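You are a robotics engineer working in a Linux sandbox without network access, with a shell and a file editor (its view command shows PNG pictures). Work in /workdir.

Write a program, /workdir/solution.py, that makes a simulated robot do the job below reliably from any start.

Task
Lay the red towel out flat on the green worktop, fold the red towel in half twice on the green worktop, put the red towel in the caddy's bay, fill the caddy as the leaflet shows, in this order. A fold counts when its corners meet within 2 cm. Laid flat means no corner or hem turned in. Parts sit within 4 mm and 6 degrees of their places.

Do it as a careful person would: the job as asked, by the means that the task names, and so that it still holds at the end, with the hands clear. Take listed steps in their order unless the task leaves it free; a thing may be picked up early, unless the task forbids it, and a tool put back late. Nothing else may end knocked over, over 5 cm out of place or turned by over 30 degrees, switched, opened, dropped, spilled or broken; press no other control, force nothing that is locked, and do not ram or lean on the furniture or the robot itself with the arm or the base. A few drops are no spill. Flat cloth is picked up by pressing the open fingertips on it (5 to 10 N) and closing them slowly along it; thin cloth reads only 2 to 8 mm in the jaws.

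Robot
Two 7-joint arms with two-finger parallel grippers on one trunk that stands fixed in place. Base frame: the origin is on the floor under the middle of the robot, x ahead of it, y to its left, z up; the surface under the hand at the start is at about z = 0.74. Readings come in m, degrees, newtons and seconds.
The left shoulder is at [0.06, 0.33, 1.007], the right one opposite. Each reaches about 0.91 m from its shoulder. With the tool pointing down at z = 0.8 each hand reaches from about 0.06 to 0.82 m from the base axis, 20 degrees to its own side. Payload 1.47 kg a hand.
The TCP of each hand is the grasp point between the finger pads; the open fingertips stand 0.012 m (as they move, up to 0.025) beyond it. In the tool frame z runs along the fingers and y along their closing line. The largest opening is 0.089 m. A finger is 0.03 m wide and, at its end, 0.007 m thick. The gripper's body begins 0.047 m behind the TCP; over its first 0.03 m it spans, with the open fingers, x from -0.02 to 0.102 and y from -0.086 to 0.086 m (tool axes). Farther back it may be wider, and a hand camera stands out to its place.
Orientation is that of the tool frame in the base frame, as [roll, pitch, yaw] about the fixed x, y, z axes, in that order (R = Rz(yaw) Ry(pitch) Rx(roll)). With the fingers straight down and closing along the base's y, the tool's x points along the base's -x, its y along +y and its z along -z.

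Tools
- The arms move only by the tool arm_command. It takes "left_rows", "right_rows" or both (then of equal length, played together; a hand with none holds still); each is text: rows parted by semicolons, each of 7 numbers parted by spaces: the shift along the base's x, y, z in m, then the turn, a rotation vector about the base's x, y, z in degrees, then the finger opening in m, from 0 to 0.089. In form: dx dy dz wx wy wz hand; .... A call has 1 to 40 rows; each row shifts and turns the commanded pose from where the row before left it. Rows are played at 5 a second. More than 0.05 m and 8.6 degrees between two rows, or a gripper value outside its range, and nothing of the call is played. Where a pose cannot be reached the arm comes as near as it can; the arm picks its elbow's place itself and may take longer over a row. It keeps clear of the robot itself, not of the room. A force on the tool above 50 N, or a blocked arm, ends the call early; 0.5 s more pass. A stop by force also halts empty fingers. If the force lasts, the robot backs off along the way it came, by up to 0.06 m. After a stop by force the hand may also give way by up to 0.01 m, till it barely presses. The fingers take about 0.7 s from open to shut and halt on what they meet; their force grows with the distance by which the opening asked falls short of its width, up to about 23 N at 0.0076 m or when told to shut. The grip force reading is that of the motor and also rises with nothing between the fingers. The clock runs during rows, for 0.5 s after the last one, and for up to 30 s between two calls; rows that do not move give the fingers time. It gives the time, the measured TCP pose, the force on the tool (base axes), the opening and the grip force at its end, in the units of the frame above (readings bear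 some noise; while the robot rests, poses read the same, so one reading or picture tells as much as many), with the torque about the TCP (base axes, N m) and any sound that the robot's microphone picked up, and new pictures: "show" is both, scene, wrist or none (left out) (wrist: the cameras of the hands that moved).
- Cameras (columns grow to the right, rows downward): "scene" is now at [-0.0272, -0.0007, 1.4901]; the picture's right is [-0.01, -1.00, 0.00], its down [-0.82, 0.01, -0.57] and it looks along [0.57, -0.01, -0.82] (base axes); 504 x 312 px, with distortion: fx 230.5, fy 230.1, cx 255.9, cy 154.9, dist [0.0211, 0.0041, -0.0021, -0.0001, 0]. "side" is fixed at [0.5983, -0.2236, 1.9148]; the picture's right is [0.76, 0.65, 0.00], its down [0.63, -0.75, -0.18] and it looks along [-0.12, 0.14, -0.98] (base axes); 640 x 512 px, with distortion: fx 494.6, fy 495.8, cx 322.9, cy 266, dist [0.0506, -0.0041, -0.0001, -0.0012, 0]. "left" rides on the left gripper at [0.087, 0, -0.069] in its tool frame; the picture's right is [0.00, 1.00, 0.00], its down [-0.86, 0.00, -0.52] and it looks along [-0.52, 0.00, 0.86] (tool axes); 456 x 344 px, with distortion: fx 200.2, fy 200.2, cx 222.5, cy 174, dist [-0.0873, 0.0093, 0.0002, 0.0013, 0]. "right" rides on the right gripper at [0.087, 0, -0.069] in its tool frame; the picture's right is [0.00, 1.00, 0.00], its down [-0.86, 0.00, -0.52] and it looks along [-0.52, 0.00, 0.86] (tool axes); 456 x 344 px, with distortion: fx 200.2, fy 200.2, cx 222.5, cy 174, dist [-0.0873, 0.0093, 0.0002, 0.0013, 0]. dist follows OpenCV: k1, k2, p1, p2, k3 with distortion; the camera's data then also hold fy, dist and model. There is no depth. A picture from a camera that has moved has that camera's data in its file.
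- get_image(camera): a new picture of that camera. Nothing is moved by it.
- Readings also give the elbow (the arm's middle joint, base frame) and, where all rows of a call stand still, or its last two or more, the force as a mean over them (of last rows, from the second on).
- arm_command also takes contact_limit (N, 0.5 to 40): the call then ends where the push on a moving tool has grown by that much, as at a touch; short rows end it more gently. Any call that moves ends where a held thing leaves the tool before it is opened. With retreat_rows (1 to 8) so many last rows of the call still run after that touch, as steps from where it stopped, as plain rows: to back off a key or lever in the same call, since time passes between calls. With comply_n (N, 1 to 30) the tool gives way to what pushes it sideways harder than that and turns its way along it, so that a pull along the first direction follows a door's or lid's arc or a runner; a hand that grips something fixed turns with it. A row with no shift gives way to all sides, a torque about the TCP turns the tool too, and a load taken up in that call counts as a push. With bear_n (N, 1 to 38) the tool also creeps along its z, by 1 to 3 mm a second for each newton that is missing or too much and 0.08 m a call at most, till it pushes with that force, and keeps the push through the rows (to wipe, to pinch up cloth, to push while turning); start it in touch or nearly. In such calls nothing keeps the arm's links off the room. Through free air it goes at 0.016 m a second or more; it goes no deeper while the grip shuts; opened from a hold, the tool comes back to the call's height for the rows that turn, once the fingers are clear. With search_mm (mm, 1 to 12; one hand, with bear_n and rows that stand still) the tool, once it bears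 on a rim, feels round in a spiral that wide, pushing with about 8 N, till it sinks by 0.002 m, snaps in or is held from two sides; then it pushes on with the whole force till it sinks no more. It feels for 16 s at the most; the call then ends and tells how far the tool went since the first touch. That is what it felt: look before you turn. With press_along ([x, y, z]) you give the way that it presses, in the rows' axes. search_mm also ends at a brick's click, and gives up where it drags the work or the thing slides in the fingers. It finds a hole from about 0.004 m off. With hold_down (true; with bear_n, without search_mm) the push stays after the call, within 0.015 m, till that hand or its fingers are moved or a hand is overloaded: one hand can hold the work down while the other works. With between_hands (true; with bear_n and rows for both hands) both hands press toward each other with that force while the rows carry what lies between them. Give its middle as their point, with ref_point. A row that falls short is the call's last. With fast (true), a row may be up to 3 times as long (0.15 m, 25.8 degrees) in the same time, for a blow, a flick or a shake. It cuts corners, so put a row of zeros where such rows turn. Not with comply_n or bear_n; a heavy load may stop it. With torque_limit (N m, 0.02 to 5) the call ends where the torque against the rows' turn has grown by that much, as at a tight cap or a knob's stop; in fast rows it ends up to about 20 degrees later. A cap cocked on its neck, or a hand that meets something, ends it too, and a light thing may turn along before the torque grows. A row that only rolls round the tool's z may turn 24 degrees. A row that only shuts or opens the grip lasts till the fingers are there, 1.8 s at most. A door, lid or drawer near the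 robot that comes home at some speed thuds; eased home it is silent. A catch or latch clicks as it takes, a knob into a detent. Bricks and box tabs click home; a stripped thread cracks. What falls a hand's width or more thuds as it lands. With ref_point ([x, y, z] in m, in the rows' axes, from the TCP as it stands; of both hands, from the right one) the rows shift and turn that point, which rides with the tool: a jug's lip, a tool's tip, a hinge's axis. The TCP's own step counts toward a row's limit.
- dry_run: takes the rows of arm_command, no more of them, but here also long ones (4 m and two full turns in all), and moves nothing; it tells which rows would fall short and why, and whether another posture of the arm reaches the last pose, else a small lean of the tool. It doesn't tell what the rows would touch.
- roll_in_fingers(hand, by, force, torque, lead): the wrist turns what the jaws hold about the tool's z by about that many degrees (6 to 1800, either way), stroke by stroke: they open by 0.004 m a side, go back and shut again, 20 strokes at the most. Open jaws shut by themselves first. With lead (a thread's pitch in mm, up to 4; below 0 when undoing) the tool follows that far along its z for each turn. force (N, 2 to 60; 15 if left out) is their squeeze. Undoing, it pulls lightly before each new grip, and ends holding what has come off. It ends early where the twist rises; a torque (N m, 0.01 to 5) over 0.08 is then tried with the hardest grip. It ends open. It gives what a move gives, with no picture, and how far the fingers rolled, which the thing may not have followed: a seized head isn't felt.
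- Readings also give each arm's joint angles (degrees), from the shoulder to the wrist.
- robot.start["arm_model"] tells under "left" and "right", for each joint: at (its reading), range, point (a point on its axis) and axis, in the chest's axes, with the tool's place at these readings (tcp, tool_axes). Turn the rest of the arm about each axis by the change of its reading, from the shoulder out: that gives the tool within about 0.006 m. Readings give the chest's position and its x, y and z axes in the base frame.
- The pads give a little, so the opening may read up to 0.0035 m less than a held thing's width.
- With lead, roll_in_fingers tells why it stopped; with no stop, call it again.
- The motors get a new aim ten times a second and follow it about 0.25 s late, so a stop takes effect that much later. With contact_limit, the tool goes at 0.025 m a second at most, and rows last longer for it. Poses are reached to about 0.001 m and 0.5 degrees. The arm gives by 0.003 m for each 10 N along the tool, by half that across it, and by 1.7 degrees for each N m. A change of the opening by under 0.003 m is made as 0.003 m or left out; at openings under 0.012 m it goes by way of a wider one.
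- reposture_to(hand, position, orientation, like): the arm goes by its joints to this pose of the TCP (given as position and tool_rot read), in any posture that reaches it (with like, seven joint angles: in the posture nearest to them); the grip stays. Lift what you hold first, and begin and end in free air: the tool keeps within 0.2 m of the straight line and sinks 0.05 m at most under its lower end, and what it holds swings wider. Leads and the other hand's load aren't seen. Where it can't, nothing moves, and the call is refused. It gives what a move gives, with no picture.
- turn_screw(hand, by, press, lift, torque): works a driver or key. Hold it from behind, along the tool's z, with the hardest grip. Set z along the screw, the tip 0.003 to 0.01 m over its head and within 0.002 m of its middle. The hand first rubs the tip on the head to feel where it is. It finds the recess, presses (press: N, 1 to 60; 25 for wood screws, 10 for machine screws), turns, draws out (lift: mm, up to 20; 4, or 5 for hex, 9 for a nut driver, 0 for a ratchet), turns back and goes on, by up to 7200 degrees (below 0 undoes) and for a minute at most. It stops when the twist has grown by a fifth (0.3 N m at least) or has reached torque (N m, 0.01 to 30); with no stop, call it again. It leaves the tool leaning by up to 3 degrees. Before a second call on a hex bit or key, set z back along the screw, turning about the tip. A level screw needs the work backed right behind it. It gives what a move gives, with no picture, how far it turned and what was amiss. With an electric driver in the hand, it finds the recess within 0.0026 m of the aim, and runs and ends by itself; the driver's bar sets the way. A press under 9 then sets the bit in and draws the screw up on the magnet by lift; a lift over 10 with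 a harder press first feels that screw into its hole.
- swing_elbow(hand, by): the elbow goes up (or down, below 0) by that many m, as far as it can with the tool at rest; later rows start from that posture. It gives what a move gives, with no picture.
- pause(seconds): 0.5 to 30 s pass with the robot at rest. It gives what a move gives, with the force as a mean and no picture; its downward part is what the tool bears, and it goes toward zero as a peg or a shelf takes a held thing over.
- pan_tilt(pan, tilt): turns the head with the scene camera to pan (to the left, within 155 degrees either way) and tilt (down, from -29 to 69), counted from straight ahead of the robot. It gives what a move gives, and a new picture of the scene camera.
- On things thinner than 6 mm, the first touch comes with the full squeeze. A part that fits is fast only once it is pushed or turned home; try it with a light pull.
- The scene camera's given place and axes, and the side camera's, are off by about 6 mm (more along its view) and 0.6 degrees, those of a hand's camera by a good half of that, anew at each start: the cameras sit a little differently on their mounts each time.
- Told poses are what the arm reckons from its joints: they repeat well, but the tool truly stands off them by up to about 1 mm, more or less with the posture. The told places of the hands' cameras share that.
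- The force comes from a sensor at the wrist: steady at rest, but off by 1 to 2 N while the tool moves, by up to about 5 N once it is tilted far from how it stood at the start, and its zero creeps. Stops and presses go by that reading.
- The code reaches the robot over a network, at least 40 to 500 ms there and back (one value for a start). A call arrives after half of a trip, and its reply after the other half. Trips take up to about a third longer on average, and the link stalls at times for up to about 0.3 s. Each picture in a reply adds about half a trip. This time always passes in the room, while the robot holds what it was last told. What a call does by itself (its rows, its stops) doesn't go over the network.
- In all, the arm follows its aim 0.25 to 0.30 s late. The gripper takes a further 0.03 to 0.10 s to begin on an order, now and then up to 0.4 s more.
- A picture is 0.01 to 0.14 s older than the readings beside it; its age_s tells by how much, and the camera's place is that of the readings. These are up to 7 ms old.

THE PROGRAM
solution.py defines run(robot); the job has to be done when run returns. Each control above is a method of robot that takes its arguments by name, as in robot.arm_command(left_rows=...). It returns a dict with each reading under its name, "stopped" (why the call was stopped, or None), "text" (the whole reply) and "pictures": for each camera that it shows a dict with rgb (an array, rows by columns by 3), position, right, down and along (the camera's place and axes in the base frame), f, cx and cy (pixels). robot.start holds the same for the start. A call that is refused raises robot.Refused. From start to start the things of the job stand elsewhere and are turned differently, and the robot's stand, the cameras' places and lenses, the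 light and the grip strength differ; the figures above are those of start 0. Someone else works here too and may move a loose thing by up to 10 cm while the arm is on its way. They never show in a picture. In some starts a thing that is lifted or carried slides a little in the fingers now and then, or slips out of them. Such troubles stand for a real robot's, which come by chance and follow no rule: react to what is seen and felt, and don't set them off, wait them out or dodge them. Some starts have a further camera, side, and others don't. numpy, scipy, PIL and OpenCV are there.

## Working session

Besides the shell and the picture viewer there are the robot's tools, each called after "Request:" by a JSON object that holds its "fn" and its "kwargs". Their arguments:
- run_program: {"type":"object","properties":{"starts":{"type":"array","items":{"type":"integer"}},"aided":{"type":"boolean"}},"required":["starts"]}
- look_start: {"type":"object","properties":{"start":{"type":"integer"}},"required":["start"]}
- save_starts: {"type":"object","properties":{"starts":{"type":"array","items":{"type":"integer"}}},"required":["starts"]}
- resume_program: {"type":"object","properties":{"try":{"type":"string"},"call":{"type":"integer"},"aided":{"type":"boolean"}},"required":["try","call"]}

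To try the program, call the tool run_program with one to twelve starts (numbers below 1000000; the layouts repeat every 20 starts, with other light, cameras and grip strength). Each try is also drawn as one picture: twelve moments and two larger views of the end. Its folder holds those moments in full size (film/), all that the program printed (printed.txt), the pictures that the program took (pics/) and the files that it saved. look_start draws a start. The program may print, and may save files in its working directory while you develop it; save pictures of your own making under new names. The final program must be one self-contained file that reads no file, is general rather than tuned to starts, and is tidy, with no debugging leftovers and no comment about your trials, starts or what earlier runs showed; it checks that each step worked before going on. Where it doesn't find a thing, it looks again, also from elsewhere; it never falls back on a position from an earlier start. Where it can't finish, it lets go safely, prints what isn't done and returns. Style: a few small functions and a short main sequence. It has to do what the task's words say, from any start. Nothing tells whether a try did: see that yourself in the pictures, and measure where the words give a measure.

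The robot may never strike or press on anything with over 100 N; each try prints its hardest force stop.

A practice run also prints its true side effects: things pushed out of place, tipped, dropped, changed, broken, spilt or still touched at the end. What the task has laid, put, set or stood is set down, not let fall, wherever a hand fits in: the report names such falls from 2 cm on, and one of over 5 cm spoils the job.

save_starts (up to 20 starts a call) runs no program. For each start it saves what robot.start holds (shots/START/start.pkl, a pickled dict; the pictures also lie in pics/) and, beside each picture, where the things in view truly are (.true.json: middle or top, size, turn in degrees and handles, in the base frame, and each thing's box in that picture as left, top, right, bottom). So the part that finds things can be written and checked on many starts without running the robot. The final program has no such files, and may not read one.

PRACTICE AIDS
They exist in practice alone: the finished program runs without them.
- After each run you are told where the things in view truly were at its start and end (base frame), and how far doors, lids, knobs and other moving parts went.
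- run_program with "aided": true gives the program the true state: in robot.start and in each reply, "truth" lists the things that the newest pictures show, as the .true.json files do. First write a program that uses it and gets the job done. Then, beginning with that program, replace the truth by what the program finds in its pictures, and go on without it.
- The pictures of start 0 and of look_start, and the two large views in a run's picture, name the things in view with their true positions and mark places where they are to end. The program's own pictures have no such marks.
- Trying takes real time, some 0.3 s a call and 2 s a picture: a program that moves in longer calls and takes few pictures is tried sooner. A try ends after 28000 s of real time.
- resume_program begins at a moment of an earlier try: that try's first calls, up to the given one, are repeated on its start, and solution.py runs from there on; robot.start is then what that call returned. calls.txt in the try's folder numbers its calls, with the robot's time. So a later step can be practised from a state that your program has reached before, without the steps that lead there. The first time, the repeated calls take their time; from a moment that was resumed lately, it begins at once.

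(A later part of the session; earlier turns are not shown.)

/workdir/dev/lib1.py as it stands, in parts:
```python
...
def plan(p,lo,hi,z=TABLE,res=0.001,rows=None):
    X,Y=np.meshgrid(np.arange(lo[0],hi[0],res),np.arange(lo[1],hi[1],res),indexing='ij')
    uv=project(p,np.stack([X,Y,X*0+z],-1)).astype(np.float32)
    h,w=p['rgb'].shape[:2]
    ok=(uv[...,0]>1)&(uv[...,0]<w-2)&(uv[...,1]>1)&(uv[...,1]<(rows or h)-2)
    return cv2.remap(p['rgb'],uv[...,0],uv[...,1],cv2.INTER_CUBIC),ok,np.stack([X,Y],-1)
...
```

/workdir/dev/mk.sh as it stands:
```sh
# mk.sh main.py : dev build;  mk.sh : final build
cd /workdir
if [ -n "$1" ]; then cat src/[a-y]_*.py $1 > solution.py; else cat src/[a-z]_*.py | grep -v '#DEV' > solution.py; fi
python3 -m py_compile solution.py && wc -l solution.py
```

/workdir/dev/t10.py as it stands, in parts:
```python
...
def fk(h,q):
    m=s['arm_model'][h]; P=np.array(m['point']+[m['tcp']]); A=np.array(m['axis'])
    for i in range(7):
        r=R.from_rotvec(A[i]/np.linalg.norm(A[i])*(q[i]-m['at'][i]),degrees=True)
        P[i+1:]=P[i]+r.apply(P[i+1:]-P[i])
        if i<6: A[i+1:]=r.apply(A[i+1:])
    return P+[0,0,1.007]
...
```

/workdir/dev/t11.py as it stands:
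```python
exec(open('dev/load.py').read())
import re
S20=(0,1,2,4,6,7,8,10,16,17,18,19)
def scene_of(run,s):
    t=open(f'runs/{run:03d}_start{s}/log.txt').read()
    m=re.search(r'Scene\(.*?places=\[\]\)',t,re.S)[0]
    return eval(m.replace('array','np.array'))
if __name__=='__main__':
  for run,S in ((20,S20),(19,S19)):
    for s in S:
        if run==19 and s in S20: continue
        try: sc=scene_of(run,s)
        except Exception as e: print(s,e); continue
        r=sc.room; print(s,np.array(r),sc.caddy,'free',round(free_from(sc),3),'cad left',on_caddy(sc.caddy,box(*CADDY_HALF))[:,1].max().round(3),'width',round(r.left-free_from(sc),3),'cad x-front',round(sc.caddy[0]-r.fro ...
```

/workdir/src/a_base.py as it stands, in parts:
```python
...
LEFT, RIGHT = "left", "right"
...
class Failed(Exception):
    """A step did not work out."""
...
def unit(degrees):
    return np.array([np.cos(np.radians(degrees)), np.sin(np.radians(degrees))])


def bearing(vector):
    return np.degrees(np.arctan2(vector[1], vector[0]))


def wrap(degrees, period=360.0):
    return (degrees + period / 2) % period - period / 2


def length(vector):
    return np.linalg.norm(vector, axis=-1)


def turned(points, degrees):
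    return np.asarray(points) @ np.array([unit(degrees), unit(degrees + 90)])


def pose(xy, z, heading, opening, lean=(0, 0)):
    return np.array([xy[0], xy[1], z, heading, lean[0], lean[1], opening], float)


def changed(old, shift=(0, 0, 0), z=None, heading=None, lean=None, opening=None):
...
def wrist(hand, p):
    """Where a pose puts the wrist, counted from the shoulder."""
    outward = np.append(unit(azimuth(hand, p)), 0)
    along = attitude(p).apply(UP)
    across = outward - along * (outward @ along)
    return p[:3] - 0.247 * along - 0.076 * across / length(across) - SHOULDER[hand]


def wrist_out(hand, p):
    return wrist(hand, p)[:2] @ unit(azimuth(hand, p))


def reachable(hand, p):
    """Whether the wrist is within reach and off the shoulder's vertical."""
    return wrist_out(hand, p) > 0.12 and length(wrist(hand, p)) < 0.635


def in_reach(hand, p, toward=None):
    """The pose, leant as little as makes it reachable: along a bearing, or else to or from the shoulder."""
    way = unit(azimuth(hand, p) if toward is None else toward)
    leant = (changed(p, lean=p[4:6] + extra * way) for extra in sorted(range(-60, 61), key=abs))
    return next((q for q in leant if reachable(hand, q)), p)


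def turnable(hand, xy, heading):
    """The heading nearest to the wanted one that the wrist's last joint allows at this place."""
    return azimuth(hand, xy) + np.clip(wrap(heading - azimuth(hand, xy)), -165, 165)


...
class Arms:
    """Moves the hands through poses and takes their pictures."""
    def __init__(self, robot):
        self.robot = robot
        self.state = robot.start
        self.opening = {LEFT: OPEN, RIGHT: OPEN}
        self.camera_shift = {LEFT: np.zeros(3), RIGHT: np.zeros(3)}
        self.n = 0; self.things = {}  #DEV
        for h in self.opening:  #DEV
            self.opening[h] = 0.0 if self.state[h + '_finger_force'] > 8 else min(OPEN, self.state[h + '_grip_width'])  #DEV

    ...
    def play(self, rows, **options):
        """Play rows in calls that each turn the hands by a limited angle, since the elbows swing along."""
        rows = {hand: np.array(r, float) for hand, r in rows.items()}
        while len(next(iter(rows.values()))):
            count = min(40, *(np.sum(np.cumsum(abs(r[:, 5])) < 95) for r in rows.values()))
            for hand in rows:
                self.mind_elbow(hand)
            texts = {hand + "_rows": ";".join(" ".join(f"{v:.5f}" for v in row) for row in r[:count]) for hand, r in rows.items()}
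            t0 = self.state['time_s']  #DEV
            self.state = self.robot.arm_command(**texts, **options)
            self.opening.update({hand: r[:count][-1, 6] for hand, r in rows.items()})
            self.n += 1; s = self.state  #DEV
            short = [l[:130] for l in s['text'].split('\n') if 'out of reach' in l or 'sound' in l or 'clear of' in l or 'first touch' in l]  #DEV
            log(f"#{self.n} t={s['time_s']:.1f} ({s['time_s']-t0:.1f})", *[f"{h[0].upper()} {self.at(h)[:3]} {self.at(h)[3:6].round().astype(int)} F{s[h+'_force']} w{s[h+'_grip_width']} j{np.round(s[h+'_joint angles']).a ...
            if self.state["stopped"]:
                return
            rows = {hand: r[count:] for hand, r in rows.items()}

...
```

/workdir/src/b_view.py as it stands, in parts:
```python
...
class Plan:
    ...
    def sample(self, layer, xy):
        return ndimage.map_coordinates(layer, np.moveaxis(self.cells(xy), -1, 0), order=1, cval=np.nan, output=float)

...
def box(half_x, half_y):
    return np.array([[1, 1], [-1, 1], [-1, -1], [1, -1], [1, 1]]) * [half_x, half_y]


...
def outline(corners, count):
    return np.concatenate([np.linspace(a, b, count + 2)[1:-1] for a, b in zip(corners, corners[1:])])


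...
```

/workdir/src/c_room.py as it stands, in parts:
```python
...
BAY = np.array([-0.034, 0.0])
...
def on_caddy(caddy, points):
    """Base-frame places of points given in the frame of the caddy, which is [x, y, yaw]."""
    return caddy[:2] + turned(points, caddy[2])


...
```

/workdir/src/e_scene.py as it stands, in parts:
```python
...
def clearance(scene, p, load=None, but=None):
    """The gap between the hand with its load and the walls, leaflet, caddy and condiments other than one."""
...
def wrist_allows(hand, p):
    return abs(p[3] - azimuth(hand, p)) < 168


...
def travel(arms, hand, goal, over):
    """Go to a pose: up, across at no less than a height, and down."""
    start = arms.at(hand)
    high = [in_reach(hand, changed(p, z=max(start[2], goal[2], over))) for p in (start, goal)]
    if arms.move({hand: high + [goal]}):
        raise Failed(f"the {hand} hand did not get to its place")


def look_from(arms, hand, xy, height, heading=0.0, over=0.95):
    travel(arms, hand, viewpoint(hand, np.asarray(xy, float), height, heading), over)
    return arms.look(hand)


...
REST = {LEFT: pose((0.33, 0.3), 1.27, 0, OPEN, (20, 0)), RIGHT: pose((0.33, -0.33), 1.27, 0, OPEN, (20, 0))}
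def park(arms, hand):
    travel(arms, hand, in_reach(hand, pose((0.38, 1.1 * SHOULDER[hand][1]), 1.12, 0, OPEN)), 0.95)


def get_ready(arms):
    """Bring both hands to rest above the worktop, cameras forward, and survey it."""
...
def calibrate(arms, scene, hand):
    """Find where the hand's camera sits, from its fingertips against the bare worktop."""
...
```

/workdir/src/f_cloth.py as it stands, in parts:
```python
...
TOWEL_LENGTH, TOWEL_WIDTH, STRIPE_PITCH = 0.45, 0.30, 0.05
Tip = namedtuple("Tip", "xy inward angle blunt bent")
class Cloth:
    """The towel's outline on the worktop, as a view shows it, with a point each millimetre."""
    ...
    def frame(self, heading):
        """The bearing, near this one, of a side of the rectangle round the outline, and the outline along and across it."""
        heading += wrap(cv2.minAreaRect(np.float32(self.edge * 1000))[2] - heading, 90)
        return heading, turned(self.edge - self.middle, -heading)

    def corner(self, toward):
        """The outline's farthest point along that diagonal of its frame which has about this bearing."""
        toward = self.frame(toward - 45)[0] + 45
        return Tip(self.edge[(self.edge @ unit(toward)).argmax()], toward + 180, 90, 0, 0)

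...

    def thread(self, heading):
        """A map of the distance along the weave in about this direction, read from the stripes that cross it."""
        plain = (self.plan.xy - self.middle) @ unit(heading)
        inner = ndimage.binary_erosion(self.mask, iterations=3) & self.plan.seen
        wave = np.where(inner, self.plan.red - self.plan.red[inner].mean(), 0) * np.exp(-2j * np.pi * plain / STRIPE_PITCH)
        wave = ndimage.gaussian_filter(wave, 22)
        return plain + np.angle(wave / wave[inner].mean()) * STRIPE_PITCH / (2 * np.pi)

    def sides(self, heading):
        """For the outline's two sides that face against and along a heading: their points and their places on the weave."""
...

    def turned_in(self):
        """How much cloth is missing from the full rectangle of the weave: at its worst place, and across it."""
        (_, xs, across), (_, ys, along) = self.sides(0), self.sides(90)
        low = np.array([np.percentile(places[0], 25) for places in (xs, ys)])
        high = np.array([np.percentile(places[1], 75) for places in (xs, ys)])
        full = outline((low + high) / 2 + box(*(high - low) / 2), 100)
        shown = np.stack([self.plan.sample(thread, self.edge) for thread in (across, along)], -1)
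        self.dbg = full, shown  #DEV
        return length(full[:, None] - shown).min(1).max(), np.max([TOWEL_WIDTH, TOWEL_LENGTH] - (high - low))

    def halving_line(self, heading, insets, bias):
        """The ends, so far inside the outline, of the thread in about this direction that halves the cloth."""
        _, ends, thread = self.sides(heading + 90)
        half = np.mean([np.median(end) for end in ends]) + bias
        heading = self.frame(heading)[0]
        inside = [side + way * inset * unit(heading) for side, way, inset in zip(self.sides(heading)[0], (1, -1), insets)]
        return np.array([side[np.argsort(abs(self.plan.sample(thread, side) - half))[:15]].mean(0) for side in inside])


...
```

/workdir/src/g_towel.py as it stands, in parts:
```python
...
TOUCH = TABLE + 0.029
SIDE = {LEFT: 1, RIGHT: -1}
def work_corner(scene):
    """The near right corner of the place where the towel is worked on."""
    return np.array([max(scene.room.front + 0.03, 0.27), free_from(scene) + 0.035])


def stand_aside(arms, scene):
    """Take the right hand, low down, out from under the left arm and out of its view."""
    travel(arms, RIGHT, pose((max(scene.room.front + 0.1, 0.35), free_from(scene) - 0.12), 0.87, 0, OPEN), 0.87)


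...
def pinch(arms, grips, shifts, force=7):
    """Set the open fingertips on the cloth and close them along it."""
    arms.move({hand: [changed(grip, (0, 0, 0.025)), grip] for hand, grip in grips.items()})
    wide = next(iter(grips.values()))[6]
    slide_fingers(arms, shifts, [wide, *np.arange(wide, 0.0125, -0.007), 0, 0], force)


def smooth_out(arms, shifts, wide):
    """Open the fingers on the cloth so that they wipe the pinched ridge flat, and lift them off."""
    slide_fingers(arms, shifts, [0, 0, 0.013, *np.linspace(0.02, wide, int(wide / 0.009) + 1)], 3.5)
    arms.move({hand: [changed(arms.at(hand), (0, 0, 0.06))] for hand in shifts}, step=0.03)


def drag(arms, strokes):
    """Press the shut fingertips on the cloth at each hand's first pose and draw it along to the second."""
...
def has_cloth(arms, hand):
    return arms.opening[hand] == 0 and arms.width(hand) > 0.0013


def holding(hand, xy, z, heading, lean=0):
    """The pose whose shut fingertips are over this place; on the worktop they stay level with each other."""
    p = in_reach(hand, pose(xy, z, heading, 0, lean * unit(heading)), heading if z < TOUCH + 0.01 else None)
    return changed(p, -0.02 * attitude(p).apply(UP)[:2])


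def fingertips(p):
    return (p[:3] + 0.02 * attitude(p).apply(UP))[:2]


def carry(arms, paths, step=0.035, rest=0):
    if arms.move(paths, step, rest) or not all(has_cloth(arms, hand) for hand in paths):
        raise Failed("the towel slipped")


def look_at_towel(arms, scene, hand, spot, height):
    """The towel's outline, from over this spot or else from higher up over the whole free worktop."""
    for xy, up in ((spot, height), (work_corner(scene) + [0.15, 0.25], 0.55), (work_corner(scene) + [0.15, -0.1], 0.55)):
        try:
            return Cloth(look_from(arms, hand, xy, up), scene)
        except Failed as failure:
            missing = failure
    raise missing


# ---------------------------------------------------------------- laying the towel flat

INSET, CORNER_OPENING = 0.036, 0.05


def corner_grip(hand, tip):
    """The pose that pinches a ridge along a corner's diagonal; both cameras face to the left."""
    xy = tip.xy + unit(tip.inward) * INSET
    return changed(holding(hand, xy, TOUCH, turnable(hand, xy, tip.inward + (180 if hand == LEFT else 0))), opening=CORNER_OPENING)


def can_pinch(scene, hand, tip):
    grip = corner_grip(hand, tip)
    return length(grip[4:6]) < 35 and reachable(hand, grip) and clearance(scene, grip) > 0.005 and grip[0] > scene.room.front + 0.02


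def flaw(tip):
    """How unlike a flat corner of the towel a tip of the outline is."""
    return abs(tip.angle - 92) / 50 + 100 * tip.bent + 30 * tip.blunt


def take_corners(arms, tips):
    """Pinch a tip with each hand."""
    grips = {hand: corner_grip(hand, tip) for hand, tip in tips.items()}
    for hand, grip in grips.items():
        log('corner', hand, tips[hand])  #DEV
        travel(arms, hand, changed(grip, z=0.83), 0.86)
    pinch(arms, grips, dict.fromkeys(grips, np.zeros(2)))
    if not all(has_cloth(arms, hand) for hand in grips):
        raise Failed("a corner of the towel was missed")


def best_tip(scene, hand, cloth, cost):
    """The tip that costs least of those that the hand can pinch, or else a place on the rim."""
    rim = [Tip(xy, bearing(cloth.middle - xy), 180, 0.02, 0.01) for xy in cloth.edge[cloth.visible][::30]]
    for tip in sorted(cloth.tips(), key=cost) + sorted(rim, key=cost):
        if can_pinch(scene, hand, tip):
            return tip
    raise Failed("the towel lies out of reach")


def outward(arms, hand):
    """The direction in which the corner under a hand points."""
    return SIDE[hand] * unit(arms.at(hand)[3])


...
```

```bash
cd /workdir && cp src/g_towel.py dev/g_towel_025.py && python3 - <<'E'
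p='src/a_base.py'; s=open(p).read()
s=s.replace('''(s['stopped'] or '')[:110], *short)  #DEV
''','''(s['stopped'] or '')[:110], *short)  #DEV
            for t in s.get('truth') or []:  #DEV
                if t['name'] == 'red towel' and getattr(self, 'trace', 0): log('   T', np.round(np.array(t['own_corners']) * 1000).astype(int).tolist())  #DEV
''')
s=s.replace("self.opening[h] = 0.0 if self.state[h + '_finger_force'] > 8 else","self.opening[h] = 0.0 if self.state[h + '_finger_force'] > 8 or self.state[h + '_grip_width'] < 0.009 else")
open(p,'w').write(s)

p='src/f_cloth.py'; s=open(p).read()
old=s[s.index('    def corner(self'):s.index('    def thread(')]
s=s.replace(old,'''    def long_axis(self):
        """The bearing, from -45 to 135 degrees, of the outline's longer extent."""
        heading, local = self.frame(0)
        return heading + 90 * np.ptp(local, axis=0).argmax()

''')
old=s[s.index('    def turned_in(self'):s.index('    def halving_line(')]
s=s.replace(old,'''    def is_open(self):
        return self.visible.all() and self.area > 0.8 * TOWEL_LENGTH * TOWEL_WIDTH

    def is_flat(self):
        """Whether the outline follows a rectangle of the weave all round, and that has the towel's full size."""
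        (_, xs, across), (_, ys, along) = self.sides(0), self.sides(90)
        low = np.array([np.percentile(places[0], 25) for places in (xs, ys)])
        high = np.array([np.percentile(places[1], 75) for places in (xs, ys)])
        full = outline((low + high) / 2 + box(*(high - low) / 2), 100)
        shown = np.stack([self.plan.sample(thread, self.edge) for thread in (across, along)], -1)
        log('flat', round(length(full[:, None] - shown).min(1).max() * 1000, 1), high - low)  #DEV
        return length(full[:, None] - shown).min(1).max() < 0.0075 and (high - low > [TOWEL_WIDTH - 0.017, TOWEL_LENGTH - 0.017]).all()

''')
open(p,'w').write(s)

p='src/g_towel.py'; s=open(p).read()
head=s[:s.index('# ---------------------------------------------------------------- laying the towel flat')]
head=head.replace('''    raise missing

''','''    raise missing


def survey_towel(arms, scene):
    stand_aside(arms, scene)
    return look_at_towel(arms, scene, LEFT, work_corner(scene) + [0.18, 0.25], 0.5)


def let_towel_go(arms, scene):
    """Lower whatever the hands still hold onto the free worktop, and open them."""
    aloft = [hand for hand in SIDE if has_cloth(arms, hand) and arms.at(hand)[2] > TOUCH + 0.03]
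    if aloft:
        middle = np.mean([arms.at(hand)[:2] for hand in aloft], axis=0)
        corner = work_corner(scene)
        shift = np.array([corner[0] + 0.15, max(middle[1], corner[1] + 0.06)]) - middle
        arms.move({hand: [holding(hand, arms.at(hand)[:2] + shift, z, arms.at(hand)[3]) for z in (arms.at(hand)[2], TOUCH + 0.02)]
                   for hand in aloft}, 0.03)
    arms.move({hand: [changed(arms.at(hand), opening=0.055)] for hand in SIDE}, rest=2)
    arms.move({hand: [changed(arms.at(hand), (0, 0, up))] for hand, up in ((LEFT, 0.1), (RIGHT, 0.05))})

''')
body='''# ---------------------------------------------------------------- laying the towel flat

INSET, CORNER_OPENING = 0.036, 0.05


def corner_grip(hand, tip):
    """The pose that pinches a ridge along a corner's diagonal; both cameras face to the left."""
    xy = tip.xy + unit(tip.inward) * INSET
    return changed(holding(hand, xy, TOUCH, turnable(hand, xy, tip.inward + (180 if hand == LEFT else 0))), opening=CORNER_OPENING)


def can_pinch(scene, hand, tip):
    grip = corner_grip(hand, tip)
    return length(grip[4:6]) < 35 and reachable(hand, grip) and clearance(scene, grip) > 0.005 and grip[0] > scene.room.front + 0.02


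def flaw(tip):
    """How unlike a flat corner of the towel a tip of the outline is."""
    return abs(tip.angle - 92) / 50 + 100 * tip.bent + 30 * tip.blunt


def best_tip(scene, hand, cloth, cost):
    """The tip that costs least of those that the hand can pinch, or else a place on the rim."""
    rim = [Tip(xy, bearing(cloth.middle - xy), 180, 0.02, 0.01) for xy in cloth.edge[cloth.visible][::30]]
    for tip in sorted(cloth.tips(), key=cost) + sorted(rim, key=cost):
        if can_pinch(scene, hand, tip):
            return tip
    raise Failed("the towel lies out of reach")


def take_corners(arms, tips):
    """Pinch a tip with each hand."""
    grips = {hand: corner_grip(hand, tip) for hand, tip in tips.items()}
    for hand, grip in grips.items():
        log('corner', hand, tips[hand])  #DEV
        travel(arms, hand, changed(grip, z=0.83), 0.86)
    pinch(arms, grips, dict.fromkeys(grips, np.zeros(2)))
    if not all(has_cloth(arms, hand) for hand in grips):
        raise Failed("a corner of the towel was missed")


def put_down_corners(arms, hands):
    """Set the held corners down and wipe them outward."""
    arms.move({hand: [changed(arms.at(hand), z=TOUCH)] for hand in hands}, 0.008)
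    smooth_out(arms, {hand: 0.022 * SIDE[hand] * unit(arms.at(hand)[3]) for hand in hands}, CORNER_OPENING)


def draw_tip(arms, tip, goal, heading):
    """Draw the towel along the worktop by one tip, with the left hand."""
    start = tip.xy + 0.028 * unit(tip.inward)
    log('draw', tip)  #DEV
    drag(arms, {LEFT: (holding(LEFT, start, TOUCH, turnable(LEFT, start, tip.inward)), holding(LEFT, goal, TOUCH, heading))})


def bare_diagonal(arms, scene, cloth):
    """Draw the heap open, to and fro if need be, till two opposite corners lie bare; gives them by hand."""
    right, left = work_corner(scene) + [0.1, 0.04], (work_corner(scene)[0] + 0.22, scene.room.left - 0.11)
    for attempt in range(3):
        if attempt:
            draw_tip(arms, tips[LEFT], left, -100)
            cloth = survey_towel(arms, scene)
        diagonal = cloth.long_axis() + 34 if cloth.is_open() else 30
        lead = best_tip(scene, LEFT, cloth, lambda tip: flaw(tip) + abs(wrap(bearing(cloth.middle - tip.xy) - diagonal)) / 15)
        draw_tip(arms, lead, right, 70)
        cloth = survey_towel(arms, scene)
        tips = {LEFT: best_tip(scene, LEFT, cloth, lambda tip: flaw(tip) - 10 * length(tip.xy - right)),
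                RIGHT: best_tip(scene, RIGHT, cloth, lambda tip: flaw(tip) + 20 * length(tip.xy - right))}
        log('span', round(length(tips[LEFT].xy - tips[RIGHT].xy), 3), [round(flaw(t), 2) for t in tips.values()])  #DEV
        if max(map(flaw, tips.values())) < 0.9 and length(tips[LEFT].xy - tips[RIGHT].xy) > 0.34:
            break
    return tips


def take_neighbour(arms, scene):
    """Let go with the right hand and take the corner that shares a long edge with the left hand's."""
    put_down_corners(arms, [RIGHT])
    held = arms.at(LEFT)[:2]
    cloth = look_at_towel(arms, scene, RIGHT, held - [0.17, 0.35], 0.36)
    log('neighbour')  #DEV
    tip = best_tip(scene, RIGHT, cloth, lambda tip: flaw(tip) + 10 * abs(length(tip.xy - held) - 0.42))
    if abs(length(tip.xy - held) - 0.4) > 0.07:
        raise Failed("no long edge of the towel showed")
    take_corners(arms, {RIGHT: tip})


def stretch(arms, widest):
    """Lift the held corners a little and draw them apart till the cloth is taut; gives the span between the hands."""
    def span():
        return length(fingertips(arms.at(LEFT)) - fingertips(arms.at(RIGHT)))

    carry(arms, {hand: [changed(arms.at(hand), z=0.83)] for hand in SIDE}, 0.03)
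    apart = unit(bearing(arms.at(LEFT) - arms.at(RIGHT))) * max(widest - span(), 0) / 2
    taut = arms.move({hand: [changed(arms.at(hand), side * apart)] for hand, side in SIDE.items()}, 0.003, contact_limit=3)
    log('stretch', span(), taut)  #DEV
    return span() - 0.006 * taut


def lay(arms, scene, widest, slant, way):
    """Hang the towel taut between the hands, then draw it out on the worktop away from the robot (way 1) or toward it (-1).

    The slant is the angle between the held corners' diagonals and the line between the hands.
    """
    def through(*legs):
        return {hand: [holding(hand, (start + way * ahead, middle + side * span / 2), z, 90 - side * way * slant) for ahead, z in legs]
                for hand, side in SIDE.items()}

    front, middle = scene.room.front, work_corner(scene)[1] + TOWEL_LENGTH / 2
    start = max(front - 0.03, 0.25) if way > 0 else max(front + 0.075, 0.3) + 0.35
    span = stretch(arms, widest)
    carry(arms, through((0, 1.07)), 0.04, 2)
    log('lay', way, span)  #DEV
    carry(arms, through((0, 1.045), (0.13, 0.985), (0.335, 0.795), (0.35, TOUCH + 0.004)), 0.03)


def spread(arms, scene, heap):
    """Lay the towel down by a diagonal, which brings a long edge to light, and then by that edge."""
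    take_corners(arms, bare_diagonal(arms, scene, heap))
    lay(arms, scene, 0.48, 0, 1)
    take_neighbour(arms, scene)
    lay(arms, scene, 0.375, 45, -1)
    put_down_corners(arms, SIDE)


def slide(arms, scene, cloth, way):
    """Draw the open towel away from its place and back by the side that leads, which rolls out what is tucked under."""
    def strokes(side, start, end):
        """One hand on the middle of a short side, or both on a long one."""
        middle = side.mean(0) - 0.025 * unit(bearing(end - start))
        hands = {hand: (0, 0.13 * left) for hand, left in SIDE.items()} if way == 0 else {LEFT if end[1] > start[1] else RIGHT: (0, 0)}
        return {hand: [in_reach(hand, pose(middle + offset + shift, TOUCH, -90 if way and hand == LEFT else 90, 0)) for shift in (start, end)]
                for hand, offset in hands.items()}

    trailing, leading = cloth.sides(way)[0]
    for distance in np.arange(0.18, 0.04, -0.01):
        out = strokes(leading, np.zeros(2), distance * unit(way))
        if all(length(end[4:6]) < 25 and clearance(scene, end) > 0.02 for _, end in out.values()):
            break
    log('slide', way, distance)  #DEV
    drag(arms, out)
    park(arms, LEFT)
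    drag(arms, strokes(trailing, distance * unit(way), (work_corner(scene) - cloth.edge.min(0)) * unit(way)))


def lay_flat(arms, scene):
    """Spread the towel out and slide it till no corner or hem is turned in; gives its outline."""
    cloth = survey_towel(arms, scene)
    for _ in range(4):
        try:
            spread(arms, scene, cloth)
        except Failed as failure:
            log('FAILED', failure)  #DEV
            let_towel_go(arms, scene)
        for way in (90, 0, 90, None):
            cloth = survey_towel(arms, scene)
            log('laid', round(cloth.area / 0.135, 2), round(cloth.long_axis()))  #DEV
            if not cloth.is_open() or abs(cloth.long_axis() - 90) > 20:
                break
            if cloth.is_flat():
                return cloth
            if way is not None:
                slide(arms, scene, cloth, way)
    raise Failed("the towel did not come to lie flat")


# ---------------------------------------------------------------- folding

def on_line(middle, z, heading, span, pitch=0):
    """The poses of both hands on the ends of a line, cameras facing apart and fingers pitched to the line's right."""
    poses = {}
    for hand, side in SIDE.items():
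        end = middle + side * unit(heading) * span / 2
        p = holding(hand, end, z, turnable(hand, end, heading + 90 - side * 90))
        if pitch:
            p = in_reach(hand, changed(p, -0.02 * np.sin(np.radians(pitch)) * unit(heading - 90), lean=p[4:6] + pitch * unit(heading - 90)), heading - 90)
        poses[hand] = p
    return poses


def pinch_line(arms, ends, opening):
    """Pinch a ridge along the line from the right hand's end to the left hand's."""
    grips = on_line(ends.mean(0), TOUCH + 0.002, bearing(ends[1] - ends[0]), length(ends[1] - ends[0]))
    grips = {hand: changed(grip, opening=opening) for hand, grip in grips.items()}
    for hand, z in ((LEFT, 0.92), (RIGHT, 0.83)):
        travel(arms, hand, changed(grips[hand], z=z), 0.86)
    for aside in (0, 0.005, -0.005):
        pinch(arms, {hand: changed(grip, aside * unit(grip[3] + 90)) for hand, grip in grips.items()}, dict.fromkeys(grips, np.zeros(2)))
        grips = {hand: grip for hand, grip in grips.items() if not 0.0013 < arms.width(hand) < (0.0095 if opening > 0.06 else 0.02)}
        if not grips:
            return
        smooth_out(arms, dict.fromkeys(grips, np.zeros(2)), opening)
    raise Failed("the fold line could not be pinched")


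def fold(arms, ends, opening, hang_at, heading, half, variant=0):
    """Lift the towel by the line that halves it, so that the halves hang together, and draw them out on the worktop."""
    pinch_line(arms, ends, opening)
    span, way = length(ends[1] - ends[0]), unit(heading + 90)
    path = [((0, half + 0.006, 0), (0.015, half - 0.015, 0), (half + 0.02, 0.021, 0), (half + 0.055, 0.003, 0)),
            ((0, half + 0.006, 0), (0.015, half - 0.015, 0), (half + 0.035, 0.035, 0), (half + 0.04, 0.008, 0)),
            ((0, half + 0.006, 0), (0.015, half - 0.015, 10), (half + 0.02, 0.03, 45), (half + 0.055, 0.01, 45))][variant]
    legs = [on_line(ends.mean(0), 0.83, bearing(ends[1] - ends[0]), span)]
    legs += [on_line(hang_at + way * ahead, TOUCH + up, heading, span, pitch) for ahead, up, pitch in path]
    carry(arms, {hand: [leg[hand] for leg in legs[:2]] for hand in SIDE}, 0.03, 3)
    SNAP(arms)  #DEV
    carry(arms, {hand: [leg[hand] for leg in legs[2:4]] for hand in SIDE}, 0.025)
    SNAP(arms)  #DEV
    carry(arms, {hand: [leg[hand] for leg in legs[4:]] for hand in SIDE}, 0.025)
    SNAP(arms)  #DEV
    wide = 0.6 * opening if variant < 2 else 0.03
    arms.move({hand: [changed(legs[-1][hand], way * wide / 2 * (variant < 2), opening=wide)] for hand in SIDE}, 0.006, 1 + 2 * (variant == 2))
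    SNAP(arms)  #DEV
    out = (*way * 0.01, 0.07) if variant < 2 else (*way * 0.045, 0.04)
    arms.move({hand: [changed(arms.at(hand), out), changed(arms.at(hand), out, z=z, lean=(0, 0))] for hand, z in ((LEFT, 0.92), (RIGHT, 0.85))}, 0.025)


def fold_twice(arms, scene, flat, variant):
    """Fold the flat towel across its length and then across its width; gives the outline of the stack."""
    corner = work_corner(scene)
    fold(arms, flat.halving_line(0, (0.016, 0.016), 0), 0.05, corner + [0.2, -0.02], 5, TOWEL_LENGTH / 2)
    stand_aside(arms, scene)
    doubled = look_at_towel(arms, scene, LEFT, corner + [0.18, 0.17], 0.45)
    log('doubled'); arms.trace = 1  #DEV
    hang_at = (min(scene.room.front + 0.43, 0.68), corner[1] + 0.15)
    fold(arms, doubled.halving_line(90, (0.022, 0.016), 0), 0.075, hang_at, 90, TOWEL_WIDTH / 2, variant)
    park(arms, LEFT)
    return look_at_towel(arms, scene, RIGHT, hang_at - np.array([0.14, 0]), 0.3)


# ---------------------------------------------------------------- stowing

def stow(arms, scene, stack):
    """Take the stack by the end with its corners and draw it into the bay, in over the caddy's rim."""
    heading, local = stack.frame(0)
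    corner = stack.middle + turned([np.percentile(local[:, 0], 90), np.percentile(local[:, 1], 8)], heading)
    grip = pose(corner + turned([-0.018 - 0.044, 0.02], heading), TOUCH + 0.005, heading - 90, 0.088)
    travel(arms, RIGHT, changed(grip, z=0.84), 0.86)
    pinch(arms, {RIGHT: grip}, {RIGHT: 0.044 * unit(heading)}, 10)
    SNAP(arms)  #DEV
    way = -45 + wrap(scene.caddy[2] + 90 + 45, 180)
    here = arms.at(RIGHT)

    def over_bay(ahead, z, lean):
        return in_reach(RIGHT, pose(on_caddy(scene.caddy, BAY) + turned([ahead, 0.035], way), z, way, 0, lean * unit(way)), way)

    lifted = [in_reach(RIGHT, changed(here, ahead * unit(here[3]), z=z, lean=lean * unit(here[3])), here[3])
              for ahead, z, lean in ((0, 0.82, 0), (0.05, 1.0, 20))]
    carry(arms, {RIGHT: lifted + [over_bay(-0.1, 1.03, 30)]}, 0.03, 2)
    SNAP(arms)  #DEV
    carry(arms, {RIGHT: [over_bay(-0.1, 0.95, 30), over_bay(-0.01, 0.85, 25), over_bay(0.06, 0.8, 20), over_bay(0.085, 0.783, 15)]}, 0.02)
    SNAP(arms)  #DEV
    smooth_out(arms, {RIGHT: -0.044 * unit(way + 90)}, 0.088)
'''
open(p,'w').write(head+body)
E
cat > dev/x8.py <<'E'
import re
TRY,START=map(int,re.findall(r'(\d+)_start(\d+)',os.getcwd())[0])
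def SNAP(arms):
    if not getattr(arms,'trace',0): return
    r=arms.robot.get_image(camera='scene'); arms.n+=1
    cv2.imwrite(f'h{arms.n:03d}.png',r['pictures']['scene']['rgb'][...,::-1])
    for t in r.get('truth') or []:
        if t['name']=='red towel': log(f'#{arms.n} snap',np.round(np.array(t['own_corners'])*1000).astype(int).tolist())
def run(robot):
    arms=Arms(robot)
    try:
        scene=get_ready(arms); log(scene)
        for h in REST: calibrate(arms,scene,h)
        c=lay_flat(arms,scene)
        stack=fold_twice(arms,scene,c,{0:0,3:0,13:0,2:1,11:1,14:1}.get(START%20,2)); log('stack')
        stow(arms,scene,stack)
        look_from(arms,RIGHT,scene.caddy[:2],0.3); log('stowed')
    except Failed as e: print(e); log('FAILED',e); let_towel_go(arms,scene)
E
sh dev/mk.sh dev/x8.py; cat > dev/t20.py <<'E'
# offline check of the planned poses with a fake arm
exec(open('dev/t12.py').read().split("if __name__=='__main__':\n    ims")[0])
class Fake:
    def __init__(s): s.p={h:REST[h].copy() for h in REST}; s.opening={h:0 for h in REST}; s.state={'stopped':None}; s.bad=[]
    def at(s,h): return s.p[h].copy()
    def width(s,h): return 0.002
    def play(s,rows,**k): pass
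    def move(s,paths,step=0,rest=0,**k):
        for h,path in paths.items():
            for p in path:
                w=wrist(h,p); c=clearance(s.scene,p)
                if length(w)>0.64 or wrist_out(h,p)<0.11 or c<0.012 or not wrist_allows(h,p): s.bad.append((s.tag,h,p[:6].round(2).tolist(),round(length(w),2),round(wrist_out(h,p),2),round(c,3)))
                s.p[h]=np.array(p,float)
        if V: print(s.tag,{h:s.p[h][:6].round(2).tolist() for h in paths})
        return False
def SNAP(a): pass
def log(*a): pass
V=0
for s in (0,1,2,3,4,7,8,11,13,16):
    scn=scene_of(25,s); c=[int(m) for m in re.findall(r'#(\d+) look left',open(f'runs/025_start{s}/log.txt').read())][4]
    cl=Cloth(ld(25,s,c),scn); a=Fake(); a.scene=scn
    for way in (90,0): a.tag=f'slide{way}'; slide(a,scn,cl,way)
    corner=work_corner(scn); a.tag='F1'
    fold(a, cl.halving_line(0, (0.016, 0.016), 0), 0.05, corner + [0.2, -0.02], 5, TOWEL_LENGTH / 2)
    a.tag='F2'; hang_at = (min(scn.room.front + 0.43, 0.68), corner[1] + 0.15)
    fold(a, np.array([corner+[0.19,0.06],corner+[0.18,0.24]]), 0.075, hang_at, 90, 0.15, 2)
    print(s,c,cl.is_open(),round(cl.long_axis()),[p[4:6].round().tolist() for p in on_line(hang_at+unit(180)*0.205,TOUCH+.01,90,0.18,45).values()],*a.bad,sep='\n   ' if a.bad else ' ')
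E
python3 dev/t20.py
```

```text
1235 solution.py
0 51 True 89 [[45.0, 0.0], [45.0, 0.0]]
1 50 True 90 [[45.0, 0.0], [45.0, 0.0]]
2 51 True 88 [[45.0, 0.0], [45.0, 0.0]]
3 51 True 90 [[45.0, 0.0], [45.0, 0.0]]
4
   50
   True
   89
   [[40.0, 0.0], [45.0, 0.0]]
   ('F2', 'left', [0.34, 0.24, 0.82, 90.0, 40.0, 0.0], np.float64(0.1), np.float64(0.08), np.float64(0.283))
7
   52
   True
   90
   [[39.0, 0.0], [45.0, 0.0]]
   ('F1', 'left', [0.6, 0.03, 1.0, 5.0, 0.0, 0.0], np.float64(0.59), np.float64(0.54), np.float64(0.003))
   ('F1', 'left', [0.6, 0.04, 0.98, 5.0, 0.0, 0.0], np.float64(0.58), np.float64(0.53), np.float64(0.004))
   ('F2', 'left', [0.35, 0.28, 0.82, 90.0, 39.0, 0.0], np.float64(0.09), np.float64(0.08), np.float64(0.305))
8 50 True 93 [[45.0, 0.0], [45.0, 0.0]]
11 51 True 90 [[45.0, 0.0], [45.0, 0.0]]
13 50 True 90 [[45.0, 0.0], [45.0, 0.0]]
16 51 True 86 [[45.0, 0.0], [45.0, 0.0]]
```

```bash
cd /workdir && python3 - <<'E'
import pickle,glob
d=pickle.load(open(sorted(glob.glob('shots/*/start.pkl'))[0],'rb'))
m=d['arm_model']['left']; J=m['joints'] if 'joints' in m else m
import numpy as np
from scipy.spatial.transform import Rotation as R
print([j['range'] for j in J])
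sh=np.array(J[1]['point']); w=np.array(J[5]['point']); j=J[3]
for q in (120,140,150,160,165,170,175):
    p=R.from_rotvec(np.array(j['axis'])*(q-j['at']),degrees=True).apply(w-j['point'])+j['point']; print(q,round(np.linalg.norm(p-sh),3),end='; ')
p='src/g_towel.py'; s=open(p).read()
s=s.replace("arms.move({hand: [changed(arms.at(hand), out), changed(","arms.move({hand: [changed(arms.at(hand), out, lean=0.45 * arms.at(hand)[4:6]), changed(")
s=s.replace("corner + [0.2, -0.02], 5","corner + [0.19, -0.02], 5")
open(p,'w').write(s)
E
```

```text
Traceback (most recent call last):
  File "<stdin>", line 6, in <module>
TypeError: string indices must be integers, not 'str'
```

```bash
cd /workdir && python3 - <<'E'
import pickle,glob
p='src/g_towel.py'; s=open(p).read()
s=s.replace("arms.move({hand: [changed(arms.at(hand), out), changed(","arms.move({hand: [changed(arms.at(hand), out, lean=0.45 * arms.at(hand)[4:6]), changed(")
s=s.replace("corner + [0.2, -0.02], 5","corner + [0.19, -0.02], 5")
open(p,'w').write(s)
d=pickle.load(open(sorted(glob.glob('shots/*/start.pkl'))[0],'rb'))
m=d['arm_model']['left']; print({k:str(v)[:330] for k,v in m.items()})
E
```

```text
{'at': '[28.89, -1.98, 3.4, 108.78, 0.13, 73.15, -147.73]', 'range': '[[-175.0, 175.0], [-116.0, 118.0], [-175.0, 175.0], [-3.0, 181.0], [-175.0, 175.0], [-95.0, 178.0], [-175.0, 175.0]]', 'point': '[[0.06, 0.33, 0.0], [0.06, 0.33, 0.0], [0.0511, 0.3349, 0.2928], [0.0955, 0.3069, 0.2946], [0.3916, 0.1198, 0.2699], [0.3916, 0.1198, 0.2699], [0.456, 0.0792, 0.1729]]', 'axis': '[[0.0, 0.0, -1.0], [0.4831, 0.8756, 0.0], [0.0303, -0.0167, -0.9994], [0.5341, 0.8454, 0.0021], [-0.8097, 0.5108, 0.289], [0.5335, 0.8458, -0.0002], [-0.0007, 0.0006, 1.0]]', 'slides': '[False, False, False, False, False, False, False]', 'tcp':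 '[0.4561, 0.0791, 0.0231]', 'tool_axes': '[[-1.0, -0.0004, -0.0007], [-0.0004, 1.0, -0.0006], [0.0007, -0.0006, -1.0]]'}
```

```bash
cd /workdir && python3 - <<'E'
import pickle,glob,numpy as np
from scipy.spatial.transform import Rotation as R
m=pickle.load(open(sorted(glob.glob('shots/*/start.pkl'))[0],'rb'))['arm_model']['left']; P=np.array(m['point'])
for q in (0,20,30,120,150,160,170,175,181):
    p=R.from_rotvec(np.array(m['axis'][3])*(q-m['at'][3]),degrees=True).apply(P[5]-P[3])+P[3]; print(q,round(np.linalg.norm(p-P[1]),3),end='; ')
E
sed -i 's/return wrist_out(hand, p) > 0.12 and length(wrist(hand, p)) < 0.635/return wrist_out(hand, p) > 0.12 and 0.17 < length(wrist(hand, p)) < 0.635/' src/a_base.py; sh dev/mk.sh dev/x8.py; python3 dev/t20.py | tail -14
```

```text
0 0.636; 20 0.649; 30 0.648; 120 0.431; 150 0.293; 160 0.243; 170 0.191; 175 0.165; 181 0.134; 1235 solution.py
2 51 True 88 [[45.0, 0.0], [45.0, 0.0]]
3 51 True 90 [[45.0, 0.0], [45.0, 0.0]]
4 50 True 89 [[24.0, 0.0], [45.0, 0.0]]
7
   52
   True
   90
   [[24.0, 0.0], [45.0, 0.0]]
   ('F1', 'left', [0.6, 0.03, 1.0, 5.0, 0.0, 0.0], np.float64(0.59), np.float64(0.54), np.float64(0.003))
   ('F1', 'left', [0.6, 0.04, 0.98, 5.0, 0.0, 0.0], np.float64(0.58), np.float64(0.53), np.float64(0.004))
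8 50 True 93 [[45.0, 0.0], [45.0, 0.0]]
11 51 True 90 [[45.0, 0.0], [45.0, 0.0]]
13 50 True 90 [[45.0, 0.0], [45.0, 0.0]]
16 51 True 86 [[45.0, 0.0], [45.0, 0.0]]
```

```bash
cd /workdir && sed -i 's/0.17 < length(wrist(hand, p))/0.16 < length(wrist(hand, p))/' src/a_base.py && sed -i 's/corner + \[0.19, -0.02\], 5/corner + [0.19, -0.01], 5/' src/g_towel.py && sh dev/mk.sh dev/x8.py
```

```text
1235 solution.py
```

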